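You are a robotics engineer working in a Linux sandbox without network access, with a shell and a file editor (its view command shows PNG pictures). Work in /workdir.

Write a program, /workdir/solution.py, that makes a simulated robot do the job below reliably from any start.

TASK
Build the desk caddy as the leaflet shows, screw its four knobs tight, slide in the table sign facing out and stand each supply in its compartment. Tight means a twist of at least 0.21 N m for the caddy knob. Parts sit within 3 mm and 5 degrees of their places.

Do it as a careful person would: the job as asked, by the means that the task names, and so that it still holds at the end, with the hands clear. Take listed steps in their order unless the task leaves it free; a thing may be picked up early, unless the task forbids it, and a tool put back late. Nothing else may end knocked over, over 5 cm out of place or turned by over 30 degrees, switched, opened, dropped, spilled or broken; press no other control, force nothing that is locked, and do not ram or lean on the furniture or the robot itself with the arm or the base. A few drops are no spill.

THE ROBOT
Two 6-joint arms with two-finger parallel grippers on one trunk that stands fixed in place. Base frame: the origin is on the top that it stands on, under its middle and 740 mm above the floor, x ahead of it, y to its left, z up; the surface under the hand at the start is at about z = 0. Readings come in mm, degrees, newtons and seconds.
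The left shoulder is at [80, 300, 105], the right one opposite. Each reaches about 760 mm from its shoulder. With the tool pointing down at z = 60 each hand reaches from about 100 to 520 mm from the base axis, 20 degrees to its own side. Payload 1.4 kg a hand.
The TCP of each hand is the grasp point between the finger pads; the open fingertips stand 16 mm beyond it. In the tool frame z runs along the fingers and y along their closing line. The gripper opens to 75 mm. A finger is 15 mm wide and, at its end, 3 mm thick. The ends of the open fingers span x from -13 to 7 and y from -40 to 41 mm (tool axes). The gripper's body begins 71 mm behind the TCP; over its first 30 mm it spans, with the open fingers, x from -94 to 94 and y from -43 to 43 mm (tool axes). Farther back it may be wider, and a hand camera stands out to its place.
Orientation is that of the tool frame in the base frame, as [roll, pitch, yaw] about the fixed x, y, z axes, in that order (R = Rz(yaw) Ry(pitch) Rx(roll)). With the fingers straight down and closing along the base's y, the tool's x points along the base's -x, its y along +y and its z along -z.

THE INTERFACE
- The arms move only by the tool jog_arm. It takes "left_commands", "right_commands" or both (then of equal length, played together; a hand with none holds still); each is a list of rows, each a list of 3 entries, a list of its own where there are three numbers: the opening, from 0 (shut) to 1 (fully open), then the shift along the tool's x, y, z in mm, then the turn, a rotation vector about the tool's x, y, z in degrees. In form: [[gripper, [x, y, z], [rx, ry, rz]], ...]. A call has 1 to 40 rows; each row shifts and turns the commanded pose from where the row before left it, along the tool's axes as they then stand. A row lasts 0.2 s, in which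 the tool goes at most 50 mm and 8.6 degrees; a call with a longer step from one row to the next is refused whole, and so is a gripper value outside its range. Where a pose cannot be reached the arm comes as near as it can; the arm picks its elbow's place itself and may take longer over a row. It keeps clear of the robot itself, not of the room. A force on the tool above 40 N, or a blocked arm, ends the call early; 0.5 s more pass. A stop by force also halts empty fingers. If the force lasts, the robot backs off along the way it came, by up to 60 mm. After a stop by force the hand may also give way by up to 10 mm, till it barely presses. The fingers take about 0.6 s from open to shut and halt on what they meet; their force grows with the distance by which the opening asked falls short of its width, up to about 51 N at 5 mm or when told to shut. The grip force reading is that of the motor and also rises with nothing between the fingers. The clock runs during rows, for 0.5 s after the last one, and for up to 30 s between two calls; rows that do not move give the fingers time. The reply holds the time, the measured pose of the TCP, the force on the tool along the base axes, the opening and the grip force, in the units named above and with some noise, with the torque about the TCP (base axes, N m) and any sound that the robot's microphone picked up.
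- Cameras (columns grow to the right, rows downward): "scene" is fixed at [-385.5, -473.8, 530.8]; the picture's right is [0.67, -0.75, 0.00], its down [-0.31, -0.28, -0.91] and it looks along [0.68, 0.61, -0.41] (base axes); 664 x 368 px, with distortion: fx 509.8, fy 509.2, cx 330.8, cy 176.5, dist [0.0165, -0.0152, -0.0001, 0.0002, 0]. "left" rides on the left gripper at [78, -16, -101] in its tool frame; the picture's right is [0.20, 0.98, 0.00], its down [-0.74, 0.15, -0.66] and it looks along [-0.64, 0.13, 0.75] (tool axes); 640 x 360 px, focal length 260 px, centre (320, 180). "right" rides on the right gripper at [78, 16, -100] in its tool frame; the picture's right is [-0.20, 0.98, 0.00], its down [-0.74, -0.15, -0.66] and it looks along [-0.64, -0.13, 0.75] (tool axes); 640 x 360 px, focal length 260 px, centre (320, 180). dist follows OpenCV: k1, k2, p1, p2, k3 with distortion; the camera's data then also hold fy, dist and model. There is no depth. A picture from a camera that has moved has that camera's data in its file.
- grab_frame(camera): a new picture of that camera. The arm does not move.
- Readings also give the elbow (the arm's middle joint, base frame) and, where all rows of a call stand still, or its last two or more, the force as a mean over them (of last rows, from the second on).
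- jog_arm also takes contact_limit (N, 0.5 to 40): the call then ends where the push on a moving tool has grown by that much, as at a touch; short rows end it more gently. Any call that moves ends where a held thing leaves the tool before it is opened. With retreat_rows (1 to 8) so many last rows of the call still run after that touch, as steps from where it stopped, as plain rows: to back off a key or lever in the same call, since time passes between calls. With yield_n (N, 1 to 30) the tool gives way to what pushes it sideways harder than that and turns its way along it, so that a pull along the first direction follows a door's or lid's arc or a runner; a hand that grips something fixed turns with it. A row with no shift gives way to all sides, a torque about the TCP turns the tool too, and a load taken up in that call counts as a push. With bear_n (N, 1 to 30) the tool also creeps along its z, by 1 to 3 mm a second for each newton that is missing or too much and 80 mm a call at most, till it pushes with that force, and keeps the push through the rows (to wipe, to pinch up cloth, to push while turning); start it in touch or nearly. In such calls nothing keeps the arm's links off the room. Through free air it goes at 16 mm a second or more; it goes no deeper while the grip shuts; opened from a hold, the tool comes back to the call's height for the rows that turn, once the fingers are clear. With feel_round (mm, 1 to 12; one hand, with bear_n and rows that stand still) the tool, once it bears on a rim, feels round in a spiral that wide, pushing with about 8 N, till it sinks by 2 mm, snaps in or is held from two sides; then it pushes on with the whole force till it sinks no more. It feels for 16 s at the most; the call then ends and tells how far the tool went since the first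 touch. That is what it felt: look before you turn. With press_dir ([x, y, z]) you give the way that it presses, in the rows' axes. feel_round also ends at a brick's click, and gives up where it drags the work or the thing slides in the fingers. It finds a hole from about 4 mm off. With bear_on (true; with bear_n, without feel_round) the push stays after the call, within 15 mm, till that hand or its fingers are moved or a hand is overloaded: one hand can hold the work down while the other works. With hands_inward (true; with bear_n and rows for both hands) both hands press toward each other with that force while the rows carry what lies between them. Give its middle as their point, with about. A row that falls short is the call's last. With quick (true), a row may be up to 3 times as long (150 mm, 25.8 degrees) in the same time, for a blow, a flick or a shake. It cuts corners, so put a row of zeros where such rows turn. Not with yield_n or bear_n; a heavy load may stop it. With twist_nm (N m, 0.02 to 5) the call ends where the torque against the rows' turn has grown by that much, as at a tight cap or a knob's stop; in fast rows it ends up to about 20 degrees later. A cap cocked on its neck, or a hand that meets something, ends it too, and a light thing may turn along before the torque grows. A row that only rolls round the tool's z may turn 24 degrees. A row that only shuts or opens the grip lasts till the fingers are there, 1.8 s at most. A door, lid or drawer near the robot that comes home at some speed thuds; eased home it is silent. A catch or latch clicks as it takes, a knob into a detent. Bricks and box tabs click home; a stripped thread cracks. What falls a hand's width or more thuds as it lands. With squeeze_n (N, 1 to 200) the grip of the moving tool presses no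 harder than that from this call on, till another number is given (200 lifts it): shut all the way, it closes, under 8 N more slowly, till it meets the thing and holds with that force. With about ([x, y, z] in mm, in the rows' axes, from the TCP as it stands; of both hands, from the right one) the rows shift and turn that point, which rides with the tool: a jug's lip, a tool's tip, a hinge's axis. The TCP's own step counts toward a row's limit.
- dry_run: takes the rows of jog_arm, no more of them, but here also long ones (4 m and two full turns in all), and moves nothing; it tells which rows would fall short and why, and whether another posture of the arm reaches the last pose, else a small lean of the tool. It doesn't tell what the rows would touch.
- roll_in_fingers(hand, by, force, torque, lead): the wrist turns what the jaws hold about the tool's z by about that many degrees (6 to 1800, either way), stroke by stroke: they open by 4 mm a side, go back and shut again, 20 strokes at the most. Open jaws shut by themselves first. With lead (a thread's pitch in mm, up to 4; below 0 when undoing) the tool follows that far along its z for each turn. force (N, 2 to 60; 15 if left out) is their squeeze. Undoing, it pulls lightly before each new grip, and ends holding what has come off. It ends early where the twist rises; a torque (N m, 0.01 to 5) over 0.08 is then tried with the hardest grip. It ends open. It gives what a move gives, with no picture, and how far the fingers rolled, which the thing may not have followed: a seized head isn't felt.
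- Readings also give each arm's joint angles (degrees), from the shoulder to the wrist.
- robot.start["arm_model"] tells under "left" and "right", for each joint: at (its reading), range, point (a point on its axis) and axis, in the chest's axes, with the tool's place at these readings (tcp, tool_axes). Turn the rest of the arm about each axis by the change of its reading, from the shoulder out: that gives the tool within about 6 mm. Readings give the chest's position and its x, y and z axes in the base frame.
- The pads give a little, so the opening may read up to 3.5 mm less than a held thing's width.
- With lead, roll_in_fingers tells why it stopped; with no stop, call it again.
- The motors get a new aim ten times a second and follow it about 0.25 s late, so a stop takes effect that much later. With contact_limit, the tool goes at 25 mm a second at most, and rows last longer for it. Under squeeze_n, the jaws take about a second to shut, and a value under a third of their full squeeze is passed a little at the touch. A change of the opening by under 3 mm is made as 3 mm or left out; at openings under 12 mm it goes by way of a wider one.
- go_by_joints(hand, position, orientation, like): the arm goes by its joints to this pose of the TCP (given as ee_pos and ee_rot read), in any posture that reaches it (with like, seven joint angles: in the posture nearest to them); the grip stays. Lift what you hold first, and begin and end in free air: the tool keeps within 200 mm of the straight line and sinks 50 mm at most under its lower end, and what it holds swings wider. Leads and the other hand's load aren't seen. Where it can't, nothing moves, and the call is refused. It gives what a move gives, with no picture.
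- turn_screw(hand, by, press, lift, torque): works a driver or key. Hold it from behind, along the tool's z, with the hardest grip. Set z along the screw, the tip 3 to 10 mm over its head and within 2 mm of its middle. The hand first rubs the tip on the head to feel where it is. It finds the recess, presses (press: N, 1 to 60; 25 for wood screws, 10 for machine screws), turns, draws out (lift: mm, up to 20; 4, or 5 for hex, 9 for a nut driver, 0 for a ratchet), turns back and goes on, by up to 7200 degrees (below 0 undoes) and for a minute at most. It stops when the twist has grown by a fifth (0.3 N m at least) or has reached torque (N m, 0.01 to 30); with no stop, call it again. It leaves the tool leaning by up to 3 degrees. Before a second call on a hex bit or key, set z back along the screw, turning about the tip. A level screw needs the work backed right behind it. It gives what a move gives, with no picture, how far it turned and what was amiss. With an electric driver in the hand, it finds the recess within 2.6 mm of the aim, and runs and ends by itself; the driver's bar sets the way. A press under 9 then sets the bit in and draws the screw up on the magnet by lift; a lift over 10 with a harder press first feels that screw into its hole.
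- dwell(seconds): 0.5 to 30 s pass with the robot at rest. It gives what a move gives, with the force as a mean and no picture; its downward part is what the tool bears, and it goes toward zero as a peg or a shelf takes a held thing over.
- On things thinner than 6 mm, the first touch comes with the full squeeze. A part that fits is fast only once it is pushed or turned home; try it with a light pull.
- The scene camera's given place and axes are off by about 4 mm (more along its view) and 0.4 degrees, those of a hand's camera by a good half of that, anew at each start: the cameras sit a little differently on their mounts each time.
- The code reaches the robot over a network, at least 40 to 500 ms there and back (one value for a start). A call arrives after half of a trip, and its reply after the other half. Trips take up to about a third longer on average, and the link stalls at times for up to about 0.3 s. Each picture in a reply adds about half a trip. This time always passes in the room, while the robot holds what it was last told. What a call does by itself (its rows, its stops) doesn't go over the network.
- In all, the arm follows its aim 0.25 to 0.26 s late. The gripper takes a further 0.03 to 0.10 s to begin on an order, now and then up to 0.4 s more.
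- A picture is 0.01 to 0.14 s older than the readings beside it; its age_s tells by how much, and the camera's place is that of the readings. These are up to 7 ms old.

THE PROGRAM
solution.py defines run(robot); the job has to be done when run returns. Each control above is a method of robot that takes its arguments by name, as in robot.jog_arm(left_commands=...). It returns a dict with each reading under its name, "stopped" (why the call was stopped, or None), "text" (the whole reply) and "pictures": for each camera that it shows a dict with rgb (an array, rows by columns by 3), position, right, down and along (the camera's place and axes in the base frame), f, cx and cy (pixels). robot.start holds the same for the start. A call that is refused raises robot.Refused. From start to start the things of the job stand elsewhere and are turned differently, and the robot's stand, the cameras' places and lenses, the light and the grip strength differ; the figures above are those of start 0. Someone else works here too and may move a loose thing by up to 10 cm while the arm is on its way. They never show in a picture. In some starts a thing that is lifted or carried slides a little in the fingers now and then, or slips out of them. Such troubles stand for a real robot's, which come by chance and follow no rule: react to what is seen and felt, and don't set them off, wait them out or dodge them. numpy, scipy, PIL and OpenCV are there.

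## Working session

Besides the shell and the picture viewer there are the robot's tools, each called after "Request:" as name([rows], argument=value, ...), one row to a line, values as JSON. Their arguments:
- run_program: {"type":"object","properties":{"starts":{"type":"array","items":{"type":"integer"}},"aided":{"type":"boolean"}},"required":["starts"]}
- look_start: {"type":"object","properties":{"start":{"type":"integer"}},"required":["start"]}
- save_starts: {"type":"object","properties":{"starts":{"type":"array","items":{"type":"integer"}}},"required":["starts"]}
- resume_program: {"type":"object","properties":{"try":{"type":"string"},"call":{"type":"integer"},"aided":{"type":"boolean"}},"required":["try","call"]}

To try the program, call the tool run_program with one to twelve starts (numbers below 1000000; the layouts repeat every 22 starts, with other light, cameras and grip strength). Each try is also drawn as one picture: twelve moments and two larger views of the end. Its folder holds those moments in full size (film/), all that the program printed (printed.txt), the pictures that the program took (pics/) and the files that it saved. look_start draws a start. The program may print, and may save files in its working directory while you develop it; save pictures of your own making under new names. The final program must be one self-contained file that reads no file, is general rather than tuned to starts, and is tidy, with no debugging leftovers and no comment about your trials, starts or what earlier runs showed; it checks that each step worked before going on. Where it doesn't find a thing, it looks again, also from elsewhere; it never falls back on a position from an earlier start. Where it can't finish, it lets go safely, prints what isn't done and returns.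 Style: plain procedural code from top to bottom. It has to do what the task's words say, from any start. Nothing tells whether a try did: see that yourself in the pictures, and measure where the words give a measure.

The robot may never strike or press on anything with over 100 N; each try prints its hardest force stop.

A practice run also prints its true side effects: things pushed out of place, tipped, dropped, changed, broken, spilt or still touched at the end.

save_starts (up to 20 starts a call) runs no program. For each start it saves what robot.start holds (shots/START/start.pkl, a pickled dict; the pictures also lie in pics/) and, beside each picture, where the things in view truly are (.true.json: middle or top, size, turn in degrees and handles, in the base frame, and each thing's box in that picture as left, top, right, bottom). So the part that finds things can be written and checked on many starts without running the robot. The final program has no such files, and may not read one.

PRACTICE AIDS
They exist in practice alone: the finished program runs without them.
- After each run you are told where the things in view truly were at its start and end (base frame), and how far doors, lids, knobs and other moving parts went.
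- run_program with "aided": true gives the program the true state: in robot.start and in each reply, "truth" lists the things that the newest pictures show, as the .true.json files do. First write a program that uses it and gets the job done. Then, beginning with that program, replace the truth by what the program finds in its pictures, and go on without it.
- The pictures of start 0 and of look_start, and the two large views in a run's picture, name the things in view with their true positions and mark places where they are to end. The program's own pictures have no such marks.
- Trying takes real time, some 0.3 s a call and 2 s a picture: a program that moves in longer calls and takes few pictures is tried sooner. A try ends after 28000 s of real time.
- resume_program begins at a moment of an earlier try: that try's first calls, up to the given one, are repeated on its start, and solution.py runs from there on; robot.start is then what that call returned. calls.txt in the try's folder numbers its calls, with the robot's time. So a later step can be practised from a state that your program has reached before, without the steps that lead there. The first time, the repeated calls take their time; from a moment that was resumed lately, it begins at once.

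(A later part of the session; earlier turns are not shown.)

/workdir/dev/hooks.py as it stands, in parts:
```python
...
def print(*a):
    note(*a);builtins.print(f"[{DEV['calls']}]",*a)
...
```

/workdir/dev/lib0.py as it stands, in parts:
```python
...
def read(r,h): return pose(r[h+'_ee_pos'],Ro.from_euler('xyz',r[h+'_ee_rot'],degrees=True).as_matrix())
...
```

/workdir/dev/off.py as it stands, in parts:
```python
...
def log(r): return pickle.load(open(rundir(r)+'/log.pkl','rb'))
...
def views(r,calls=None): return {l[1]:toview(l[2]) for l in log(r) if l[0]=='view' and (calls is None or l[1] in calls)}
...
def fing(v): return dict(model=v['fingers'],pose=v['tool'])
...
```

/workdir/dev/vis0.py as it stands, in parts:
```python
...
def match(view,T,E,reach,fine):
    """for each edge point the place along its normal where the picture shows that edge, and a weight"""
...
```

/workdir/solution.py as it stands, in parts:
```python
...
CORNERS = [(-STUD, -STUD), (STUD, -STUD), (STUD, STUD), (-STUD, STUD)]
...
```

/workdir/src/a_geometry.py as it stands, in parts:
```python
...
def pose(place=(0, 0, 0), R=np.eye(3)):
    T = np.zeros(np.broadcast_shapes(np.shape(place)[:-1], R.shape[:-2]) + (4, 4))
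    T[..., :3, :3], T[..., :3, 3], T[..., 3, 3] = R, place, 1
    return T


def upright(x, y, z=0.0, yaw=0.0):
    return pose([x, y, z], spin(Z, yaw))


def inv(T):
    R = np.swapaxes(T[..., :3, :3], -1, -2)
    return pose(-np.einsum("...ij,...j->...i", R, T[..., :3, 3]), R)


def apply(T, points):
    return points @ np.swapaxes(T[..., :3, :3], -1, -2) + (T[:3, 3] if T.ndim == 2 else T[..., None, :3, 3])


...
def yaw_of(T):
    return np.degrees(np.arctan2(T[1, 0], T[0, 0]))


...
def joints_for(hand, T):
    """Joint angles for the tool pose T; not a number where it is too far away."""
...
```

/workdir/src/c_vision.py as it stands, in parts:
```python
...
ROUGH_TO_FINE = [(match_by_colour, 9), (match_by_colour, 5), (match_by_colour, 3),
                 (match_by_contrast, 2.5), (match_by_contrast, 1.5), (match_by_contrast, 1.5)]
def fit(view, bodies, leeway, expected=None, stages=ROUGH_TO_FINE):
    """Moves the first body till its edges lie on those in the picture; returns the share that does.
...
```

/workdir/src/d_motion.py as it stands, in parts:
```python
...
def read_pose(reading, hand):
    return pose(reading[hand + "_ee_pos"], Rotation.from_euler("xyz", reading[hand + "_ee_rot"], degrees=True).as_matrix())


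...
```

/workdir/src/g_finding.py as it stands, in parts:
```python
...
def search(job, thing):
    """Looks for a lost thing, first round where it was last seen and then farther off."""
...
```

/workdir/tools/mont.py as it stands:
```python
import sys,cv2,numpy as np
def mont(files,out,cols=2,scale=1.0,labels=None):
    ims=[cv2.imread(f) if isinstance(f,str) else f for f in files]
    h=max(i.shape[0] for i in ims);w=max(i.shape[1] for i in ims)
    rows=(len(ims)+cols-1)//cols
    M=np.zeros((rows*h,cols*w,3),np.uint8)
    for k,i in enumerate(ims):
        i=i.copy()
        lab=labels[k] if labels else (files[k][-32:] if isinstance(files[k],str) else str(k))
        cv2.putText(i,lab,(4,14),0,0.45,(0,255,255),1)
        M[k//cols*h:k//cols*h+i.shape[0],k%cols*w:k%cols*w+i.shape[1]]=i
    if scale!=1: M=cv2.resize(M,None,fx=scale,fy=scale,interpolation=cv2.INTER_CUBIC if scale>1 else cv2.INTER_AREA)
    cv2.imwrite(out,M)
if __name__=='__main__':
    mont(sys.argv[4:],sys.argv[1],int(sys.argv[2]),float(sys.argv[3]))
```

View /workdir/v/v2.png

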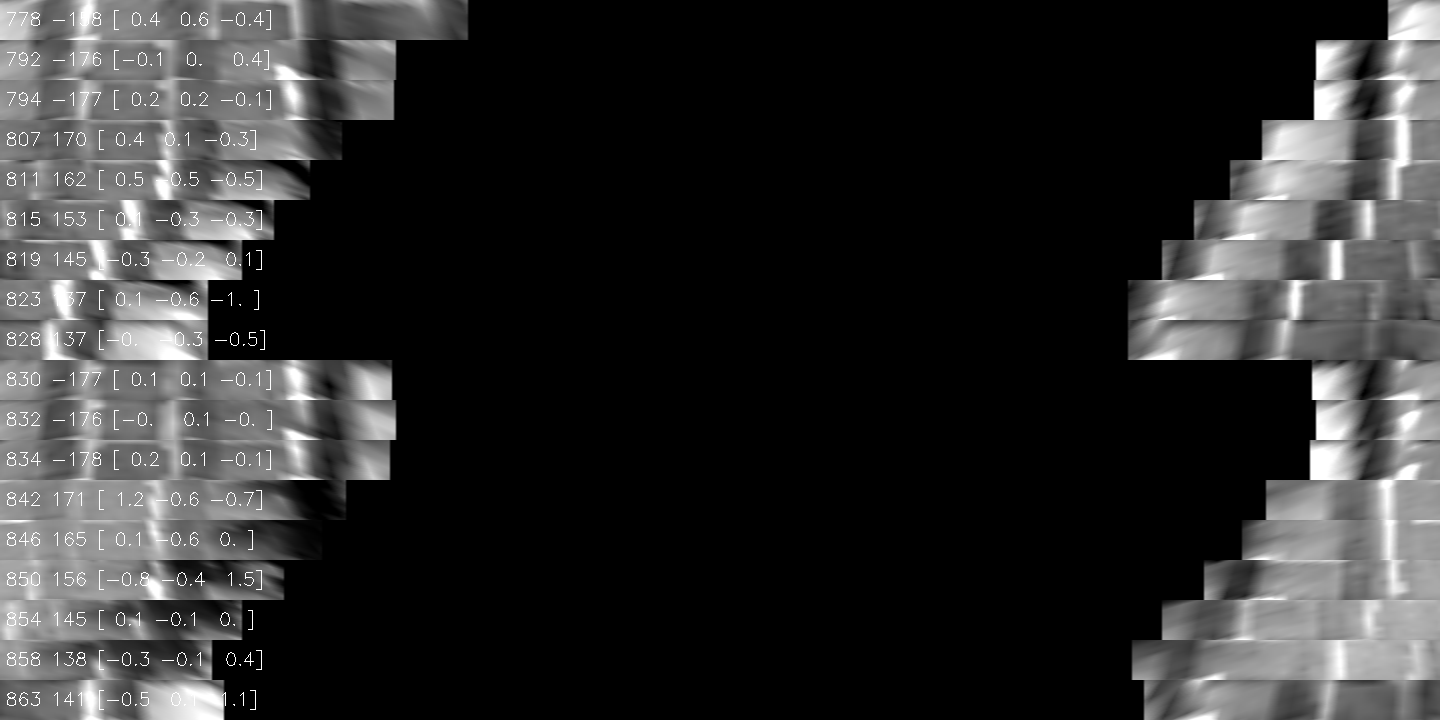

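```bash
cd /workdir && python3 - <<'E'
exec(open('/workdir/dev/off.py').read())
import re,collections
C=collections.Counter()
for r in ('024_start0','027_start0','029_start0','030_start0'):
  try: L=log(r)
  except Exception as e: print(r,e);continue
  for l in L:
    if l[0]=='call':
        for k in l[4]:
            if not re.match('(left|right)_|chest|.* joints allow',k): C[r,k]+=1
        for s in l[4].get('text','').split('\n'):
            if re.search('sound|crack|click|thud|heard',s): print(r,l[1],s[:150])
print(C)
L=[l for l in log('030_start0') if l[0]=='call']
print([l for l in L if l[1]==787][0][4]['text'])
# J6 lag
cmd=None
for l in L:
    if l[2]!='jog_arm' or 'left_commands' not in l[3]: continue
    R=l[4]
    if cmd is not None:
        for g,s,t in l[3]['left_commands']: cmd=cmd@pose(s,Rotation.from_rotvec(t,degrees=True).as_matrix())
    if R['stopped']: cmd=read_pose(R,'left')
    if cmd is not None and (783<=l[1]<=787 or 804<=l[1]<=824 or 839<=l[1]<=859): print(l[1],(joints_for('left',cmd)-joints_for('left',read_pose(R,'left'))),R['left_moment'][2])
E
```

```text
Counter({('027_start0', 'stopped'): 868, ('027_start0', 'text'): 868, ('027_start0', 'truth'): 868, ('029_start0', 'stopped'): 739, ('029_start0', 'text'): 739, ('029_start0', 'truth'): 739, ('027_start0', 't'): 631, ('029_start0', 't'): 570, ('030_start0', 'stopped'): 275, ('030_start0', 'text'): 275, ('030_start0', 'truth'): 275, ('027_start0', 'taken'): 237, ('030_start0', 't'): 215, ('029_start0', 'taken'): 169, ('024_start0', 'stopped'): 126, ('024_start0', 'text'): 126, ('024_start0', 'truth'): 126, ('024_start0', 't'): 111, ('030_start0', 'taken'): 60, ('024_start0', 'taken'): 15, ('029_start0', 'stopped in row 4 (left hand)'): 2, ('029_start0', 'stopped in row 5 (left hand)'): 2, ('029_start0',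 'stopped in row 3 (left hand)'): 2, ('027_start0', 'stopped in row 4 (left hand)'): 1, ('029_start0', 'stopped in row 7 (left hand)'): 1, ('029_start0', 'stopped in row 30 (left hand)'): 1, ('029_start0', 'stopped in row 2 (left hand)'): 1, ('030_start0', 'stopped in row 24 (left hand)'): 1})
t: 1393.4
left_ee_pos: [197.6, 172.0, 87.9]
left_ee_rot: [180.0, -2.9, -114.2]
left_wrist_force: [-0.7, 5.0, 25.6]
left_mean force: [-0.27, 5.03, 24.67]
left_moment: [0.38, 0.29, 0.4]
left_gripper_width: 26.4
left_finger_force: 51.7
left_joint angles: [26.7, -20.6, 0.0, 130.4, 70.1, 87.1, 92.5]
left_elbow: [-5.1, 332.9, 352.0]
right_ee_pos: [263.8, -354.7, 337.6]
right_ee_rot: [180.0, 50.2, 164.6]
right_wrist_force: [0.0, -0.5, -0.3]
right_mean force: [-0.14, -0.05, 0.05]
right_moment: [0.02, 0.01, 0.01]
right_gripper_width: 0.0
right_finger_force: 39.0
right_joint angles: [-14.8, -29.6, 0.0, 84.2, 75.2, 90.4, 0.4]
right_elbow: [-47.1, -272.1, 335.0]
left joints allow a turn about the tool's z of: [230.0, -20.0]
chest position: [0.1, 0.1, 105.0]
chest axes: [[1.0, 0.0, 0.0002], [0.0, 1.0, 0.0001], [-0.0002, -0.0001, 1.0]]
783 [ 0.49  2.87  4.41 -4.58  0.92 -0.7 ] 0.07
784 [ 0.38  3.16  4.17 -4.32  1.   -1.32] 0.13
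785 [ 0.25  3.25  3.97 -4.14  1.04 -1.66] 0.26
786 [ 0.3   2.68  4.14 -4.18  1.13 -1.69] 0.26
787 [ 0.59  3.1   3.7  -4.03  1.47 -2.81] 0.4
804 [ 0.32  3.02  3.9  -5.06  0.42 -2.45] 0.32
805 [ 0.66  2.64  3.92 -4.81  0.94 -1.81] 0.24
806 [ 0.69  2.32  3.83 -4.59  1.13 -1.18] 0.19
808 [ 1.01  2.56  3.44 -4.26  1.44 -1.17] 0.18
809 [ 0.81  2.5   3.27 -4.02  1.28 -1.07] 0.07
810 [ 0.76  2.35  3.29 -4.1   1.24 -1.52] 0.19
812 [ 0.88  2.07  3.44 -4.27  1.37 -1.6 ] 0.2
813 [ 0.92  2.15  3.43 -4.31  1.44 -1.56] 0.25
814 [ 0.86  2.31  3.36 -4.27  1.35 -1.42] 0.18
816 [ 1.02  2.34  3.41 -4.32  1.45 -1.57] 0.19
817 [ 1.18  2.34  3.33 -4.34  1.57 -1.71] 0.25
818 [ 1.11  2.2   3.55 -4.5   1.48 -1.87] 0.25
820 [ 0.86  2.27  3.52 -4.48  1.23 -1.93] 0.22
821 [ 0.73  1.96  3.64 -4.56  1.07 -1.85] 0.21
822 [ 1.06  2.08  3.55 -4.51  1.4  -1.83] 0.22
824 [ 0.9   1.91  3.75 -4.65  1.23 -1.88] 0.22
839 [ 1.11  2.45  4.92 -6.5   1.05 -0.64] 0.2
840 [ 1.23  2.85  4.59 -6.36  1.17 -1.64] 0.43
841 [ 1.51  3.04  4.46 -6.36  1.39 -2.47] 0.59
843 [ 1.63  3.21  4.43 -6.48  1.49 -3.95] 0.89
844 [ 1.78  3.22  4.24 -6.56  1.63 -4.39] 0.94
845 [ 2.03  2.63  4.38 -6.39  2.3  -3.33] 0.74
847 [ 1.69  2.76  4.28 -6.38  2.23 -3.48] 0.72
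848 [ 1.49  2.88  4.17 -6.29  2.31 -3.39] 0.62
849 [ 1.25  2.89  4.18 -6.36  2.35 -2.94] 0.58
851 [ 1.14  2.71  3.96 -6.19  2.77 -1.85] 0.32
852 [ 1.28  2.68  3.9  -6.25  2.86 -2.01] 0.36
853 [ 1.42  2.67  3.91 -6.45  2.89 -2.66] 0.49
855 [ 1.27  2.38  4.04 -6.75  2.72 -3.07] 0.48
856 [ 1.44  2.1   4.2  -7.09  2.79 -2.99] 0.49
857 [ 1.53  2.3   4.   -7.03  2.76 -3.5 ] 0.58
859 [ 1.48  2.33  3.98 -7.14  2.63 -2.95] 0.53
```

```bash
cd /workdir && cat > dev/w9.py <<'E'
exec(open('/workdir/dev/bench.py').read())
r=sys.argv[1];V=views(r,[int(c) for c in sys.argv[2].split(',')])
for c,v in V.items():
    cad=dict(v['things'][0]);
    for _ in range(2): s=fit(v,[cad,fing(v)],[5,5,8,3,3,3],stages=ROUGH_TO_FINE)
    k=min(CORNERS,key=lambda p:np.linalg.norm(apply(cad['pose'],np.array([*p,72.]))-v['tool'][:3,3]))
    T=inv(cad['pose']@upright(*k,72.6))@v['tool'];kn=apply(inv(T),np.array([0,0,6.]))
    print(c,round(s,2),'tcp',T[:3,3],'tips',apply(T,np.array([[3,14,17.],[3,-14,17.]]))[:,2],'knob in tool',kn,'yaw',round(yaw_of(T)))
E
python3 dev/w9.py 030_start0 778,794,807,811,815,819,823,834,842,846,850,854,858; python3 - <<'E'
exec(open('/workdir/dev/off.py').read())
for r in ('028_start0','028_start1','028_start10','028_start13','028_start15','028_start3','025_start17','025_start18','025_start8','025_start9','009_start5','009_start6'):
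  try: L=[l[4] for l in log(r) if l[0]=='call' and l[2]=='jog_arm']
  except Exception as e: continue
  print(r,[round(max(R[h+'_finger_force'] for R in L)) for h in ('left','right')])
E
sed -n 1,224p src/c_vision.py | grep -n "^def \|^[A-Z_]* =" ; grep -n "^def " src/e_looking.py
```

```text
028_start0 [52, 40]
028_start1 [42, 54]
028_start10 [54, 54]
028_start13 [54, 53]
028_start15 [54, 54]
028_start3 [56, 55]
025_start17 [46, 46]
025_start18 [42, 39]
025_start8 [37, 40]
025_start9 [39, 39]
3:USUAL_TINT = np.array([-0.13, -0.11, 5.05])
6:def log_colours(rgb):
12:def colour_maps(rgb, tint):
35:def project(view, points):
40:def rays(view, pixels):
45:def inside(view, pixels):
49:def nearest_pixels(view, points):
54:def sample(image, pixels):
61:def cast(bodies, eye, directions):
93:def visible_edges(view, bodies):
115:def fall_along(profiles):
121:def match_by_colour(view, pixels, edges, reach):
138:def match_by_contrast(view, pixels, edges, reach):
152:ROUGH_TO_FINE = [(match_by_colour, 9), (match_by_colour, 5), (match_by_colour, 3),
156:def fit(view, bodies, leeway, expected=None, stages=ROUGH_TO_FINE):
186:def outline_scores(view, bodies, poses, blur=3):
206:def shifted(T, span, step, turns=(0,)):
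213:def colour_share(view, bodies):
9:def look(job, hand):
20:def place_camera(job, view):
25:def scene(job, view, thing):
32:def measure_tint(job, views):
43:def measure_mount(job, views):
54:def open_view(job, hand, width):
63:def sight_of(cameras, free, points):
72:def viewpoints(job, hand, points, count=1500):
87:def effort(job, hand, postures):
91:def look_over(job, hand, points, count, earlier=()):
110:def solve_errors(job, sightings):
127:def most_telling(job, hand, postures, done):
140:def sight_base(job, view, sightings, span):
157:def calibrate(job, hand, sightings, views):
178:def groove_signs(view, bodies):
195:def face_signs(view, ways, around):
208:def has_heading(thing):
212:def likely_starts(view, bodies, span):
228:def fit_on_table(view, thing, around, span, tries, turn=0):
245:def locate(job, view, thing, span=6, tries=1):
267:def own_axes(T, leeway):
272:def locate_in_hand(job, view, thing):
299:def flat_grip(grasp, found):Traceback (most recent call last):
  File "/workdir/dev/w9.py", line 5, in <module>
    for _ in range(2): s=fit(v,[cad,fing(v)],[5,5,8,3,3,3],stages=ROUGH_TO_FINE)
                         ~~~^^^^^^^^^^^^^^^^^^^^^^^^^^^^^^^^^^^^^^^^^^^^^^^^^^^^
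  File "/workdir/src/c_vision.py", line 164, in fit
    edges = visible_edges(view, bodies)
  File "/workdir/src/c_vision.py", line 95, in visible_edges
    model, T, eye = bodies[0]["model"], bodies[0]["pose"], view["camera"][:3, 3]
                    ~~~~~~~~~^^^^^^^^^
KeyError: 'model'
Traceback (most recent call last):
  File "<stdin>", line 5, in <module>
ValueError: max() iterable argument is empty
```

```bash
cd /workdir && sed -i "s/cad=dict(v\['things'\]\[0\]);/job_of(v);cad=dict(v['things'][0])/" dev/w9.py && python3 dev/w9.py 030_start0 778,794,807,811,815,819,823,834,842,846,850,854,858; sed -n 150,224p src/c_vision.py; sed -n 1,32p src/e_looking.py; sed -n 205,301p src/e_looking.py
```

```text
778 0.85 tcp [-0.14 -4.01 24.34] tips [7.22 7.5 ] knob in tool [-0.8   4.14 18.3 ] yaw -172
794 0.95 tcp [-2.1  -1.3  42.39] tips [25.26 25.57] knob in tool [-2.08  2.06 36.36] yaw 169
807 0.94 tcp [ 0.82  0.21 17.46] tips [-0.14  1.06] knob in tool [ 0.76  0.03 11.47] yaw 161
811 0.91 tcp [ 0.25 -0.09 15.38] tips [-2.2  -1.07] knob in tool [0.35 0.34 9.37] yaw 153
815 0.89 tcp [ 0.07 -0.03 15.19] tips [-2.32 -1.35] knob in tool [0.19 0.3  9.18] yaw 144
819 0.87 tcp [-0.18 -0.14 15.3 ] tips [-2.13 -1.33] knob in tool [0.08 0.49 9.29] yaw 136
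823 0.88 tcp [-0.22  0.12 15.29] tips [-2.12 -1.39] knob in tool [-0.07  0.34  9.28] yaw 126
834 0.94 tcp [-0.1  -0.49 42.59] tips [25.62 25.53] knob in tool [ 0.16  0.38 36.59] yaw 169
842 0.89 tcp [-1.98  0.69 13.5 ] tips [-4.01 -2.77] knob in tool [-2.31  0.23  7.43] yaw 163
846 0.91 tcp [-4.31  1.28 11.96] tips [-5.39 -4.39] knob in tool [-4.69  0.8   5.76] yaw 156
850 0.86 tcp [-7.09  3.34 11.68] tips [-5.79 -4.61] knob in tool [-7.92  1.46  5.37] yaw 146
854 0.85 tcp [-8.54  7.79 10.25] tips [-7.19 -6.05] knob in tool [-11.7    0.43   3.82] yaw 136
858 0.89 tcp [-8.62  9.89 10.2 ] tips [-7.02 -6.28] knob in tool [-13.27   0.71   3.65] yaw 128


ROUGH_TO_FINE = [(match_by_colour, 9), (match_by_colour, 5), (match_by_colour, 3),
                 (match_by_contrast, 2.5), (match_by_contrast, 1.5), (match_by_contrast, 1.5)]


def fit(view, bodies, leeway, expected=None, stages=ROUGH_TO_FINE):
    """Moves the first body till its edges lie on those in the picture; returns the share that does.

    leeway tells how far the body may be from the expected pose, along and about its own axes.
    """
    body, pull, share = bodies[0], np.diag(1.0 / np.square(leeway)), 0.0
    expected = body["pose"] if expected is None else expected
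    for match, reach in stages:
        edges = visible_edges(view, bodies)
        points, normals = edges["points"], edges["normals"]
        if len(points) < 8:
            return 0.0
        pixels = project(view, apply(body["pose"], points))
        shift, clarity = match(view, pixels, edges, reach)
        goal = pixels + shift[:, None] * normals
        for cut in (2.0, 1.0, 0.6, 0.6):
            T = inv(view["camera"]) @ body["pose"]
            local = apply(T, points)
            misfit = ((goal - view["focal"] * local[:, :2] / local[:, 2:] - view["centre"]) * normals).sum(1)
            slope = np.c_[normals, -(normals * local[:, :2]).sum(1) / local[:, 2]] * view["focal"] / local[:, 2:] @ T[:3, :3]
            slope = np.c_[slope, np.radians(np.cross(points, slope))]
            weight = clarity * np.maximum(0, 1 - (misfit / (cut * reach)) ** 2) ** 2 / (0.4 * reach) ** 2
            step = np.linalg.solve(slope.T @ (slope * weight[:, None]) + pull,
                                   slope.T @ (weight * misfit) - pull @ offset(expected, body["pose"]))
            body["pose"] = nudge(body["pose"], step)
        outline = edges["sides"][:, 0] != edges["sides"][:, 1]
        share = ((clarity > 0.2) & (np.abs(misfit) < 0.8))[outline].sum() / max(outline.sum(), 8)
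    return share


def outline_scores(view, bodies, poses, blur=3):
    """For each of these poses of the first body, how well the colours change across its outline."""
    edges = visible_edges(view, bodies)
    chosen = np.flatnonzero(edges["sides"][:, 0] != edges["sides"][:, 1])
    chosen = chosen[::1 + len(chosen) // 150]
    scores = np.zeros(len(poses))
    if len(chosen) < 8:
        return scores
    pixels = project(view, apply(poses, edges["points"][chosen]))
    normals, sides = edges["normals"][chosen], edges["sides"][chosen]
    for colour in set(np.unique(sides)) - {OTHER}:
        image = cv2.GaussianBlur(view["like"][max(colour, TABLE)].astype(np.float32), (0, 0), blur)
        for side, sign in ((0, -1), (1, 1)):
            k = sides[:, side] == colour
            if k.any():
                across = sign * blur * normals[k]
                scores += (sample(image, pixels[:, k] + across) - sample(image, pixels[:, k] - across)).sum(1)
    return scores / len(chosen)


def shifted(T, span, step, turns=(0,)):
    """Poses on a level grid round T, each with these turns."""
    grid = np.arange(-span, span + 1e-6, step)
    shifts = pose(np.array([(x, y, 0) for x in grid for y in grid]))
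    return (shifts[:, None] @ turned(T, turns)).reshape(-1, 4, 4)


def colour_share(view, bodies):
    """How much the visible part of the first body has the colours that it should have."""
    pixels = project(view, apply(bodies[0]["pose"], bodies[0]["model"]["points"]))
    (u0, v0), (u1, v1) = pixels.min(0), pixels.max(0)
    grid = np.stack(np.meshgrid(np.linspace(u0, u1, 30), np.linspace(v0, v1, 30)), -1).reshape(-1, 2)
    grid = grid[inside(view, grid)]
    _, who, colour = cast(bodies, view["camera"][:3, 3], rays(view, grid))
    mine = (who == 0) & (colour != OTHER)
    columns, rows = grid[mine].round().astype(int).T
    return view["like"][colour[mine], rows, columns].sum(dtype=float) / max(mine.sum(), 20)


# ---------------------------------------------------------------- looking with the hand cameras

VIEW_SLOPES = np.array([1.23, 0.69], np.float32)
ON_TABLE = [30, 30, 2.5, 0.7, 0.7, 20]
IN_FINGERS = [1.5, 1, 0.7, 0.5, 1.0, 0.5]
SLIDES = np.array([pose([x, 0, z], spin(Y, turn)) for x in range(-8, 9, 2) for z in range(-8, 17, 2) for turn in range(-18, 19, 3)])


def look(job, hand):
    picture, width = job["robot"].grab_frame(camera=hand)["pictures"][hand], job["reading"][hand + "_gripper_width"]
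    view = dict(rgb=picture["rgb"], like=colour_maps(picture["rgb"], job["tint"][hand]), focal=picture["f"],
                centre=np.array([picture["cx"], picture["cy"]]) - 0.5, hand=hand, joints=motor_joints(job, hand),
                fingers=finger_model(width), free=open_view(job, hand, width))
    place_camera(job, view)
    if job["held"][hand]:
        job["held"][hand]["pose"] = view["tool"] @ job["held"][hand]["grip"]
    return view


def place_camera(job, view):
    view["tool"] = true_pose(job, view["hand"], view["joints"])
    view["camera"] = view["tool"] @ job["mount"][view["hand"]]


def scene(job, view, thing):
    """The thing, followed by all that may hide it in this view or lie behind it."""
    around = standing_things(job) + [t for t in [job["held"][view["hand"]]] if t]
    near = [t for t in around if t is not thing and np.linalg.norm((t["pose"] - thing["pose"])[:2, 3]) < 170]
    return [thing, dict(model=view["fingers"], pose=view["tool"])] + near


def measure_tint(job, views):
    return np.array([(view["like"][mine, rows, columns] - 0.5)[differ & (mine != OTHER)].sum(dtype=float) / 30 for mine in expected])


def has_heading(thing):
    return len(thing["model"]["low"]) > 0 or thing["rest"][Z, Z] < 0.9


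def likely_starts(view, bodies, span):
    """Poses within span from which to fit the first body, the most promising first."""
    thing = bodies[0]
    start, turns = thing["pose"], range(-45, 45, 9) if thing["model"] is POST else range(-20, 21, 4)
    for reach, step, angles, blur in [(span, 8, range(-42, 43, 6), 6)] * (span > 40) + [(min(span, 28), 4, turns, 4)] * (span > 10):
        poses = shifted(start, reach, step, angles if has_heading(thing) else [0])
        poses = poses[np.argsort(-outline_scores(view, [dict(thing, pose=start)] + bodies[1:], poses, blur))]
        start = poses[0]
    yield start
    if span > 10:
        yield thing["pose"]
        for _ in range(min(4, len(poses) // 30)):
            poses = poses[np.abs(offset(poses[0], poses)).max(1) > 7]
            yield poses[0]


def fit_on_table(view, thing, around, span, tries, turn=0):
    """A copy of the thing, turned about its own upright, at the pose within span that fits the view best."""
    flip, fits = upright(0, 0, 0, turn), []
    thing = dict(thing, pose=thing["pose"] @ flip, rest=thing["rest"] @ flip)
    leeway = own_axes(thing["rest"], ON_TABLE) * [1, 1, 1, 1, 1, 1 if len(thing["model"]["low"]) else 1e-3]
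    for start in likely_starts(view, [thing] + around, span):
        seen, poses = dict(thing, pose=start), shifted(start, 4, 1.5, (-3, 0, 3) if has_heading(thing) else [0])
        seen["pose"] = poses[outline_scores(view, [seen] + around, poses, 2).argmax()]
        expected = raised(levelled(seen["pose"], seen["rest"]), np.clip((seen["pose"] - seen["rest"])[Z, 3], -5, 5))
        seen["share"] = fit(view, [seen] + around, leeway, expected, ROUGH_TO_FINE[1:])
        seen["match"] = seen["share"] * colour_share(view, [seen] + around)
        fits.append(seen)
        if seen["share"] > 0.75 and seen["match"] > 0.4 or len(fits) == tries:
            break
    return max(fits, key=lambda seen: seen["share"] + seen["match"])


def locate(job, view, thing, span=6, tries=1):
    """Fits a standing thing to this view within span of where it was; tells how well it matches, 0 if it is not there."""
    around = scene(job, view, thing)[1:] + [rack_of(thing)] * thing["rack"]
    seen, count = fit_on_table(view, thing, around, span, tries), len(thing["signs"])
    if count > 1:
        if count == 2:
            signs = face_signs(view, [seen, fit_on_table(view, thing, around, span, tries, 180)], around)
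        else:
            signs = groove_signs(view, [seen] + around)
        signs = np.maximum(signs - signs.max(), -3) * min(1.0, 200 / np.linalg.norm((view["camera"] - seen["pose"])[:3, 3])) ** 2
        note("signs", signs, thing["signs"])
        signs += thing["signs"] * (np.abs(offset(thing["pose"], seen["pose"])) < 25).all()
        if signs.argmax():
            seen = fit_on_table(view, seen, around, 12, tries, 360 / count * signs.argmax())
        seen["signs"] = np.roll(signs, -signs.argmax())
    note("locate", thing["name"], seen["share"], seen["match"] / max(seen["share"], 0.01), offset(thing["pose"], seen["pose"]))
    if seen["share"] < 0.4 or seen["match"] < 0.3 * seen["share"]:
        return 0
    thing.update(seen)
    return seen["match"]


def own_axes(T, leeway):
    """A leeway along and about the outer axes, put into those of the pose T."""
    return (np.reshape(leeway, (2, 3)) @ np.abs(T[:3, :3])).ravel()


def locate_in_hand(job, view, thing):
    """Fits the held thing to this view, also as if it had slid; tells whether it is in the fingers.

    Between flat pads it can only shift in their plane and turn about their closing line.
    The grip is the median of the last fits that agree.
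    """
    tool, around, fits = view["tool"], scene(job, view, thing)[1:], []
    slides = tool @ SLIDES @ thing["flat grip"]
    slid = slides[outline_scores(view, [thing] + around, slides, 2).argmax()]
    for start, expected, rough in ((thing["pose"], tool @ thing["flat grip"], ROUGH_TO_FINE[2:3]), (slid, slid, ROUGH_TO_FINE[1:3])):
        bodies = [dict(thing, pose=start)] + around
        fit(view, bodies, own_axes(thing["grip"], IN_FINGERS) * own_axes(thing["grip"], [1, 0.3, 1, 0.2, 1, 0.2]), expected, rough)
        share = fit(view, bodies, own_axes(thing["grip"], IN_FINGERS), expected, ROUGH_TO_FINE[3:])
        colours = colour_share(view, bodies)
        fits.append((share * colours * (share > 0.4 and colours > 0.3), inv(tool) @ bodies[0]["pose"]))
    match, grip = fits[int(fits[1][0] > 1.2 * fits[0][0])]
    note("in hand", thing["name"], fits[0][0], fits[1][0], offset(thing["grip"], grip), offset(thing["flat grip"], grip))
    if not match:
        return False
    if np.abs(offset(thing["grip"], grip)).max() > 2:
        thing["flat grip"], thing["fits"] = flat_grip(inv(thing["flat grip"]), inv(grip)), []
    thing["fits"] = thing["fits"][-4:] + [offset(thing["flat grip"], grip)]
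    thing["grip"] = nudge(thing["flat grip"], np.median(thing["fits"], 0))
    thing["pose"] = tool @ thing["grip"]
    return True


def flat_grip(grasp, found):
    """A thing's pose in the tool frame, by the grasp nearest to the found one that has the pads flat as in the given one."""
    return inv(nudge(grasp, offset(grasp, found) * [1, 0, 1, 0, 1, 0]))
```

```bash
cd /workdir && cat src/h_planning.py
```

```text
# ---------------------------------------------------------------- choosing hand, grasp and seat

EASY, WAY_IN, WAY_OUT, LIFT, STROKE_STEP = 2.7, 20, 12, 25, 7.0
CADDY_OUTLINE = np.array([(x, y, 8) for x in range(-70, 71, 20) for y in range(-70, 71, 20) if 70 in (abs(x), abs(y))], float)


def supposing(job, thing, T):
    """The job as it would be with the thing at this pose, and that thing."""
    moved = dict(thing, pose=T)
    things = [moved if t is thing else t for t in job["things"]]
    return dict(job, things=things, caddy=things[0]), moved


def tilt_of(tools):
    return np.degrees(np.arccos(np.clip(-tools[..., Z, Z], -1, 1)))


def strain(job, hand, tools, width, ignore=None):
    """For each row of tool poses, how near it comes to the joints' limits and to things; infinite if too near."""
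    q = joints_to_reach(job, hand, tools)
    room, gap = joint_room(q).min(1), np.zeros(len(q))
    within = room > 3
    if within.any():
        gaps, heights = clearance(job, hand, q[within].reshape(-1, 6), width, ignore=ignore)
        gap[within] = np.minimum(gaps, 4 * heights).reshape(within.sum(), -1).min(1)
    chance = job["random"].uniform(0, min(job["troubles"], 4) / 2, len(q))
    return np.where(gap > 0, 1.5 * ramp(room, 16, 3) + ramp(gap, 7, 0) + tilt_of(tools[:, 0]) / 50 + chance, np.inf)


def strain_to_take(job, hand, thing, grasps):
    at = thing["pose"] @ grasps
    before = at @ pose([0, 0, -thing["standoff"]])
    eyes = (before @ job["mount"][hand])[:, None, :3, 3]
    sight_lines = eyes + np.linspace(0.3, 1, 20)[:, None] * (apply(thing["pose"], thing["marks"][0]) - eyes)
    hidden = ramp(gap_to_things(dict(job, racks=[]), sight_lines, np.zeros(20), thing), 12, 0)
    return strain(job, hand, np.stack([at, before, raised(at, LIFT)], 1), thing["thickness"] + WAY_IN) + hidden


def waiting_height(job, thing):
    """How high over its seat a thing is clear of all that is in the caddy."""
    return max(thing["entry"] + 20, job["caddy"]["model"]["bounds"][1][Z] + 10 - thing["seats"][0][Z, 3])


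def strain_to_seat(job, hand, thing, seats, grasps):
    """The strain for each seat with each grasp; the camera should see much of the caddy from over the seat."""
    tools, which = np.unique((seats[:, None] @ grasps).reshape(-1, 4, 4).round(5), axis=0, return_inverse=True)
    at, caddy = job["caddy"]["pose"] @ raised(tools, thing["release"]), job["caddy"]["pose"]
    over = raised(at, waiting_height(job, thing) - thing["release"])
    cost = strain(job, hand, np.stack([at, over] + [turned(at, a) for a in thing["swing"]], 1), thing["thickness"] + WAY_OUT)
    seen = sight_of(over @ job["mount"][hand], open_view(job, hand, thing["thickness"]), apply(caddy, CADDY_OUTLINE)) > 0
    cost += 2 * ramp(seen.mean(1), 0.5, 0.15) + np.where((tilt_of(at) > thing["steepest"]) | (seen.mean(1) < 0.15), np.inf, 0)
    return cost[which].reshape(len(seats), -1)


def is_in(thing):
    return thing["state"] in ("started", "built")


def free_seats(job, thing):
    taken = [t["seat"][:3, 3] for t in job["things"] if is_in(t) and t["name"] == thing["name"]]
    return np.array([s for s in thing["seats"] if all(np.linalg.norm(s[:3, 3] - place) > 20 for place in taken)])


def ways_to_take(job, things):
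    """For each hand that can take one of the things, or holds it: the hand, the thing, the grasps and their strain."""
    ways = [(hand, held, inv(held["grip"])[None], np.zeros(1)) for hand, held in job["held"].items() if held]
    for hand in job["hands"] if not ways else []:
        for thing in things:
            cost = strain_to_take(job, hand, thing, thing["grasps"])
            if np.isfinite(cost).any():
                ways.append((hand, thing, thing["grasps"][np.isfinite(cost)], cost[np.isfinite(cost)]))
    return sorted(ways, key=lambda way: way[3].min())


def best_way(job, ways):
    """The least strain with which a thing can be built in, and the hand, thing, grasp and seat for it."""
    best = (np.inf,)
    for hand, thing, grasps, taking in ways:
        if taking.min() < best[0]:
            seats = free_seats(job, thing)
            cost = taking + strain_to_seat(job, hand, thing, seats, grasps)
            seat, grasp = np.unravel_index(cost.argmin(), cost.shape)
            if cost.min() < best[0]:
                best = (cost.min(), hand, thing, grasps[grasp], seats[seat])
    return best


def gap_on_table(job, points, ignore):
    """For each row of points near the table, the least gap to things, fixtures and whatever else lies about."""
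    radii = np.zeros(points.shape[1])
    clutter = job["clutter"].query(points[..., :2])[0].min(1)
    return np.minimum.reduce([gap_to_things(job, points, radii, ignore), gap_to_fixtures(job, points, radii), clutter,
                              gap_to_balls(points, radii, COLUMN_BALLS[:, :3], COLUMN_BALLS[:, 3] + 25)])


def slide_path(start, goal):
    """Poses by which the caddy slides and turns from start to goal, both included."""
    shift, turn = (goal - start)[:3, 3], wrap(yaw_of(goal) - yaw_of(start))
    shares = np.linspace(0, 1, int(max(np.linalg.norm(shift) / 8, abs(turn) / 4)) + 2)
    return pose(shares[:, None] * shift) @ turned(start, shares * turn)


def best_handle(job, goal):
    """The least strain with which the caddy can be slid to the goal, and the hand, part and grasp for it."""
    caddy, best = job["caddy"], (np.inf,)
    path = slide_path(caddy["pose"], goal)
    gaps = gap_on_table(job, apply(path, CADDY_OUTLINE), caddy)
    if gaps.min() < min(10, gaps[0] - 1):
        return best
    for hand in [hand for hand in job["hands"] if not job["held"][hand]]:
        for part in [t for t in job["things"] if t["state"] == "built" and len(t["handles"])]:
            grasps = part["seat"] @ part["handles"]
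            along = path[::3] @ grasps[:, None]
            along = np.concatenate([along, (goal @ grasps)[:, None], raised(goal @ grasps, 50)[:, None]], 1)
            at = caddy["pose"] @ grasps
            cost = strain(job, hand, np.stack([at, at @ pose([0, 0, -part["standoff"]])], 1), part["thickness"] + WAY_IN)
            cost += strain(job, hand, along, part["thickness"] + WAY_IN, caddy)
            if cost.min() < best[0]:
                best = (cost.min(), hand, part, grasps[cost.argmin()])
    return best


def best_slide(job, ways, limit):
    """The best new pose for the caddy if, with the trouble of getting there, it makes the strain less than the limit."""
    caddy, best = job["caddy"], None
    goals = shifted(caddy["pose"], 70, 35, range(-150, 151, 15))
    steps = offset(caddy["pose"], goals)
    trouble = 1 + np.linalg.norm(steps[:, :2], axis=1) / 50 + np.abs(steps[:, 5]) / 120
    for n in np.argsort(trouble):
        if trouble[n] + ways[0][3].min() > limit:
            break
        handle = best_handle(job, goals[n])
        if np.isfinite(handle[0]):
            cost = trouble[n] + handle[0] / 3 + best_way(supposing(job, caddy, goals[n])[0], ways[:2])[0]
            if cost < limit:
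                limit, best = cost - 0.3, handle[1:] + (goals[n],)
    return limit, best


def free_spots(job, thing, count):
    """Upright poses for the thing on bare parts of the table, drawn by chance."""
    places = job["random"].uniform([40, -750, 0], [400, 750, 0], (40 * count, 3))
    places = places[gap_on_table(job, places[:, None] + [0, 0, 15], thing) > 55][:count]
    return pose(places, spin(Z, job["random"].uniform(0, 360, len(places))))


def best_relay(job, ways, limit):
    """The best spot to stand a thing on and take it anew, if that makes the strain less than the limit."""
    best = None
    for hand, thing, grasps, taking in [way for way in ways if not way[1]["rack"]][:2]:
        spots = free_spots(job, thing, 300)
        for spot in spots[np.argsort(np.linalg.norm((spots - job["caddy"]["pose"])[:, :2, 3], axis=1))[:150]]:
            there, moved = supposing(dict(job, held=dict.fromkeys(SIDE)), thing, spot)
            bringing = 2 + taking + strain_to_take(there, hand, moved, grasps)
            if bringing.min() + 0.5 < limit:
                cost = bringing.min() + best_way(there, ways_to_take(there, [moved]))[0]
                if cost < limit:
                    limit, best = cost - 0.3, (hand, thing, grasps[bringing.argmin()], spot)
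    return limit, best


def best_stroke(job, knob):
    """The hand that can turn farthest round a knob on its stud, and its grasps along that clockwise stroke."""
    grasps, strokes = turned(knob["seat"] @ knob["grasps"][0], np.arange(360, -360, -STROKE_STEP)), []
    tools = job["caddy"]["pose"] @ grasps
    for hand in job["hands"]:
        free = np.isfinite(strain(job, hand, np.stack([tools, raised(tools, knob["standoff"])], 1), knob["thickness"] + WAY_IN))
        free &= np.minimum(*(joint_room(joints_to_reach(job, hand, raised(tools, z))) for z in (0, -40))) > 9
        strokes += [(hand, knob, grasps[stretch]) for stretch in ndimage.find_objects(ndimage.label(free)[0])]
    strokes = [stroke for stroke in strokes if len(stroke[2]) > 7]
    if not strokes:
        raise RuntimeError("no hand can turn the knob")
    return max(strokes, key=lambda stroke: len(stroke[2]) + 5 * (stroke[0] == job["at work"]))


def choose(job, things):
    """What to do next toward building in one of these things: a function and its arguments."""
    for knob in [t for t in things if t["state"] == "started"]:
        return tighten, best_stroke(job, knob)
    ways = ways_to_take(job, things)
    if not ways:
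        raise RuntimeError("no hand can take the " + things[0]["name"])
    limit, *way = best_way(job, ways)
    note("direct", things[0]["name"], limit)
    choice = (build, way) if way else None
    for action, planner in ((slide_caddy, best_slide), (relay, best_relay)) if limit > EASY else ():
        limit, plan = planner(job, ways, min(limit, 12))
        choice = (action, plan) if plan else choice
    if not choice:
        raise RuntimeError(f"no hand can bring the {things[0]['name']} to its seat")
    note("choice", choice[0].__name__, choice[1][0], choice[1][1]["name"], limit, tilt_of(choice[1][2]), choice[1][3][:2, 3], yaw_of(choice[1][3]))
    return choice
```

```bash
cd /workdir && python3 - <<'E'
exec(open('/workdir/dev/off.py').read())
for r,a,b in (('030_start0',700,776),('029_start0',1036,1130),('029_start0',917,1005)):
  L=[l for l in log(r) if l[0]=='call' and l[2]=='jog_arm' and a<=l[1]<=b and 'left_commands' in l[3]]
  for i,l in enumerate(L):
    if 'squeeze_n' in l[3]:
        S=[l]
        for m in L[i+1:]:
            if m[3]['left_commands'][0][0]>0: break
            S.append(m)
        print(l[1],' '.join(f"{m[4]['left_ee_pos'][2]:.1f}({m[4]['left_wrist_force'][2]:.0f})" for m in S),'dt',round(S[-1][4]['t']-l[4]['t'],1),'w',l[4]['left_gripper_width'])
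E
grep -n "roll_in\|bear_n" -r dev/*.py | cut -c1-170 | head; ls dev
```

```text
702 91.8(2) 91.0(15) 87.7(14) 88.4(0) dt 7.2 w 26.8
712 94.3(-1) 93.3(17) 89.2(15) 90.1(-0) dt 7.6 w 26.8
721 93.4(-0) 92.7(14) 89.0(10) 92.5(0) dt 7.5 w 26.8
729 94.1(0) 93.4(17) 88.2(14) 88.7(1) dt 7.6 w 26.6
737 93.7(2) 93.0(14) 88.6(13) 88.9(0) dt 7.2 w 26.4
745 93.3(1) 92.8(17) 87.5(14) 88.1(0) dt 7.2 w 26.0
753 94.0(1) 93.3(16) 88.0(15) 88.5(-1) dt 7.6 w 26.2
762 93.3(2) 92.3(14) 87.6(14) 88.3(0) dt 13.0 w 26.0
772 94.9(0) 94.0(15) 93.5(-0) 94.5(-0) dt 9.7 w 26.0
1039 92.7(0) 91.5(13) 88.0(11) 89.1(0) dt 10.6 w 26.8
1046 92.9(-0) 91.5(14) 88.3(12) 90.0(-0) dt 10.9 w 26.8
1053 93.0(-0) 91.8(14) 88.3(12) 89.4(-0) dt 10.6 w 26.4
1060 94.4(-1) 92.9(14) 89.3(11) 91.4(0) dt 11.0 w 26.4
1067 93.8(0) 92.6(13) 89.2(12) 90.6(0) dt 11.0 w 26.6
1075 93.5(1) 92.4(14) 89.0(13) 89.8(0) dt 10.2 w 26.8
1083 93.7(0) 92.2(15) 88.7(14) 89.7(1) dt 12.2 w 26.8
1091 93.1(1) 91.9(14) 88.2(13) 89.4(0) dt 13.0 w 26.4
1099 92.7(-0) 91.6(13) 88.1(12) 89.3(-0) dt 10.6 w 26.4
1107 92.4(-1) 91.2(14) 87.2(12) 88.4(-0) dt 12.2 w 26.8
1115 92.1(1) 90.8(14) 91.8(2) 91.9(0) dt 4.8 w 26.8
1123 92.3(0) 91.1(13) 91.5(1) 91.6(-2) dt 5.0 w 26.6
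920 91.5(2) 90.3(18) 86.8(18) 87.4(-0) dt 11.1 w 26.2
927 93.1(-1) 91.9(16) 88.0(14) 89.3(-0) dt 11.4 w 26.4
934 93.1(1) 92.2(16) 88.7(12) 90.5(-0) dt 11.8 w 26.6
941 92.4(-0) 91.3(14) 87.9(12) 89.0(-0) dt 11.7 w 26.8
948 92.3(1) 91.0(14) 87.3(12) 88.6(1) dt 12.9 w 26.8
955 92.5(0) 91.1(15) 88.0(13) 89.4(-1) dt 12.1 w 26.2
962 92.0(1) 90.7(16) 87.3(11) 89.8(-0) dt 10.9 w 26.4
969 92.4(1) 91.0(15) 87.5(12) 89.3(-0) dt 11.1 w 26.8
976 92.6(0) 91.3(14) 87.7(13) 89.2(0) dt 10.9 w 26.8
983 91.9(2) 90.9(14) 87.3(12) 89.0(0) dt 11.7 w 26.8
990 91.4(-0) 89.9(14) 91.1(2) 91.3(-3) dt 4.3 w 26.4
998 93.4(2) 92.2(16) 92.9(1) 93.0(-1) dt 4.0 w 26.8
dev/e6.py:10:    r=robot.jog_arm(left_commands=[[0,[0,0,0],[0,0,0]]]*10,bear_n=6);print(r['text'][:420],r['stopped']);print([k for k in r if k not in d.r])
dev/e6.py:12:        r=robot.jog_arm(left_commands=[[0,[0,1.5,0],[0,0,0]]]*8,bear_n=6);print(r['left_ee_pos'],r['left_wrist_force'],r['stopped'],r['t'])
bench.py
cal.pkl
dbg.py
e1.py
e2.py
e3.py
e4.py
e5.py
e6.py
g1.py
g2.py
g3.py
g4.py
g5.py
g6.py
g7.py
g8.py
g9.py
hooks.py
job1.pkl
job17.pkl
job3.pkl
job8.pkl
lay.py
lib0.py
m1.py
models0.py
off.py
stub0.py
t1.py
t10.py
t11.py
t12.py
t13.py
t2.py
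t3.py
t4.py
t5.py
t6.py
t7.py
t8.py
t9.py
u1.py
u2.py
u3.py
u4.py
u5.py
u6.py
v1.py
v2.py
v3.py
v4.py
v5.py
v6.py
v7.py
v8.py
v9.py
vis0.py
w1.py
w2.py
w3.py
w4.py
w5.py
w6.py
w7.py
w8.py
w9.py
x1.py
x2.py
x3.py
x4.py
x5.py
x6.py
x7.py
x8.py
x9.py
```

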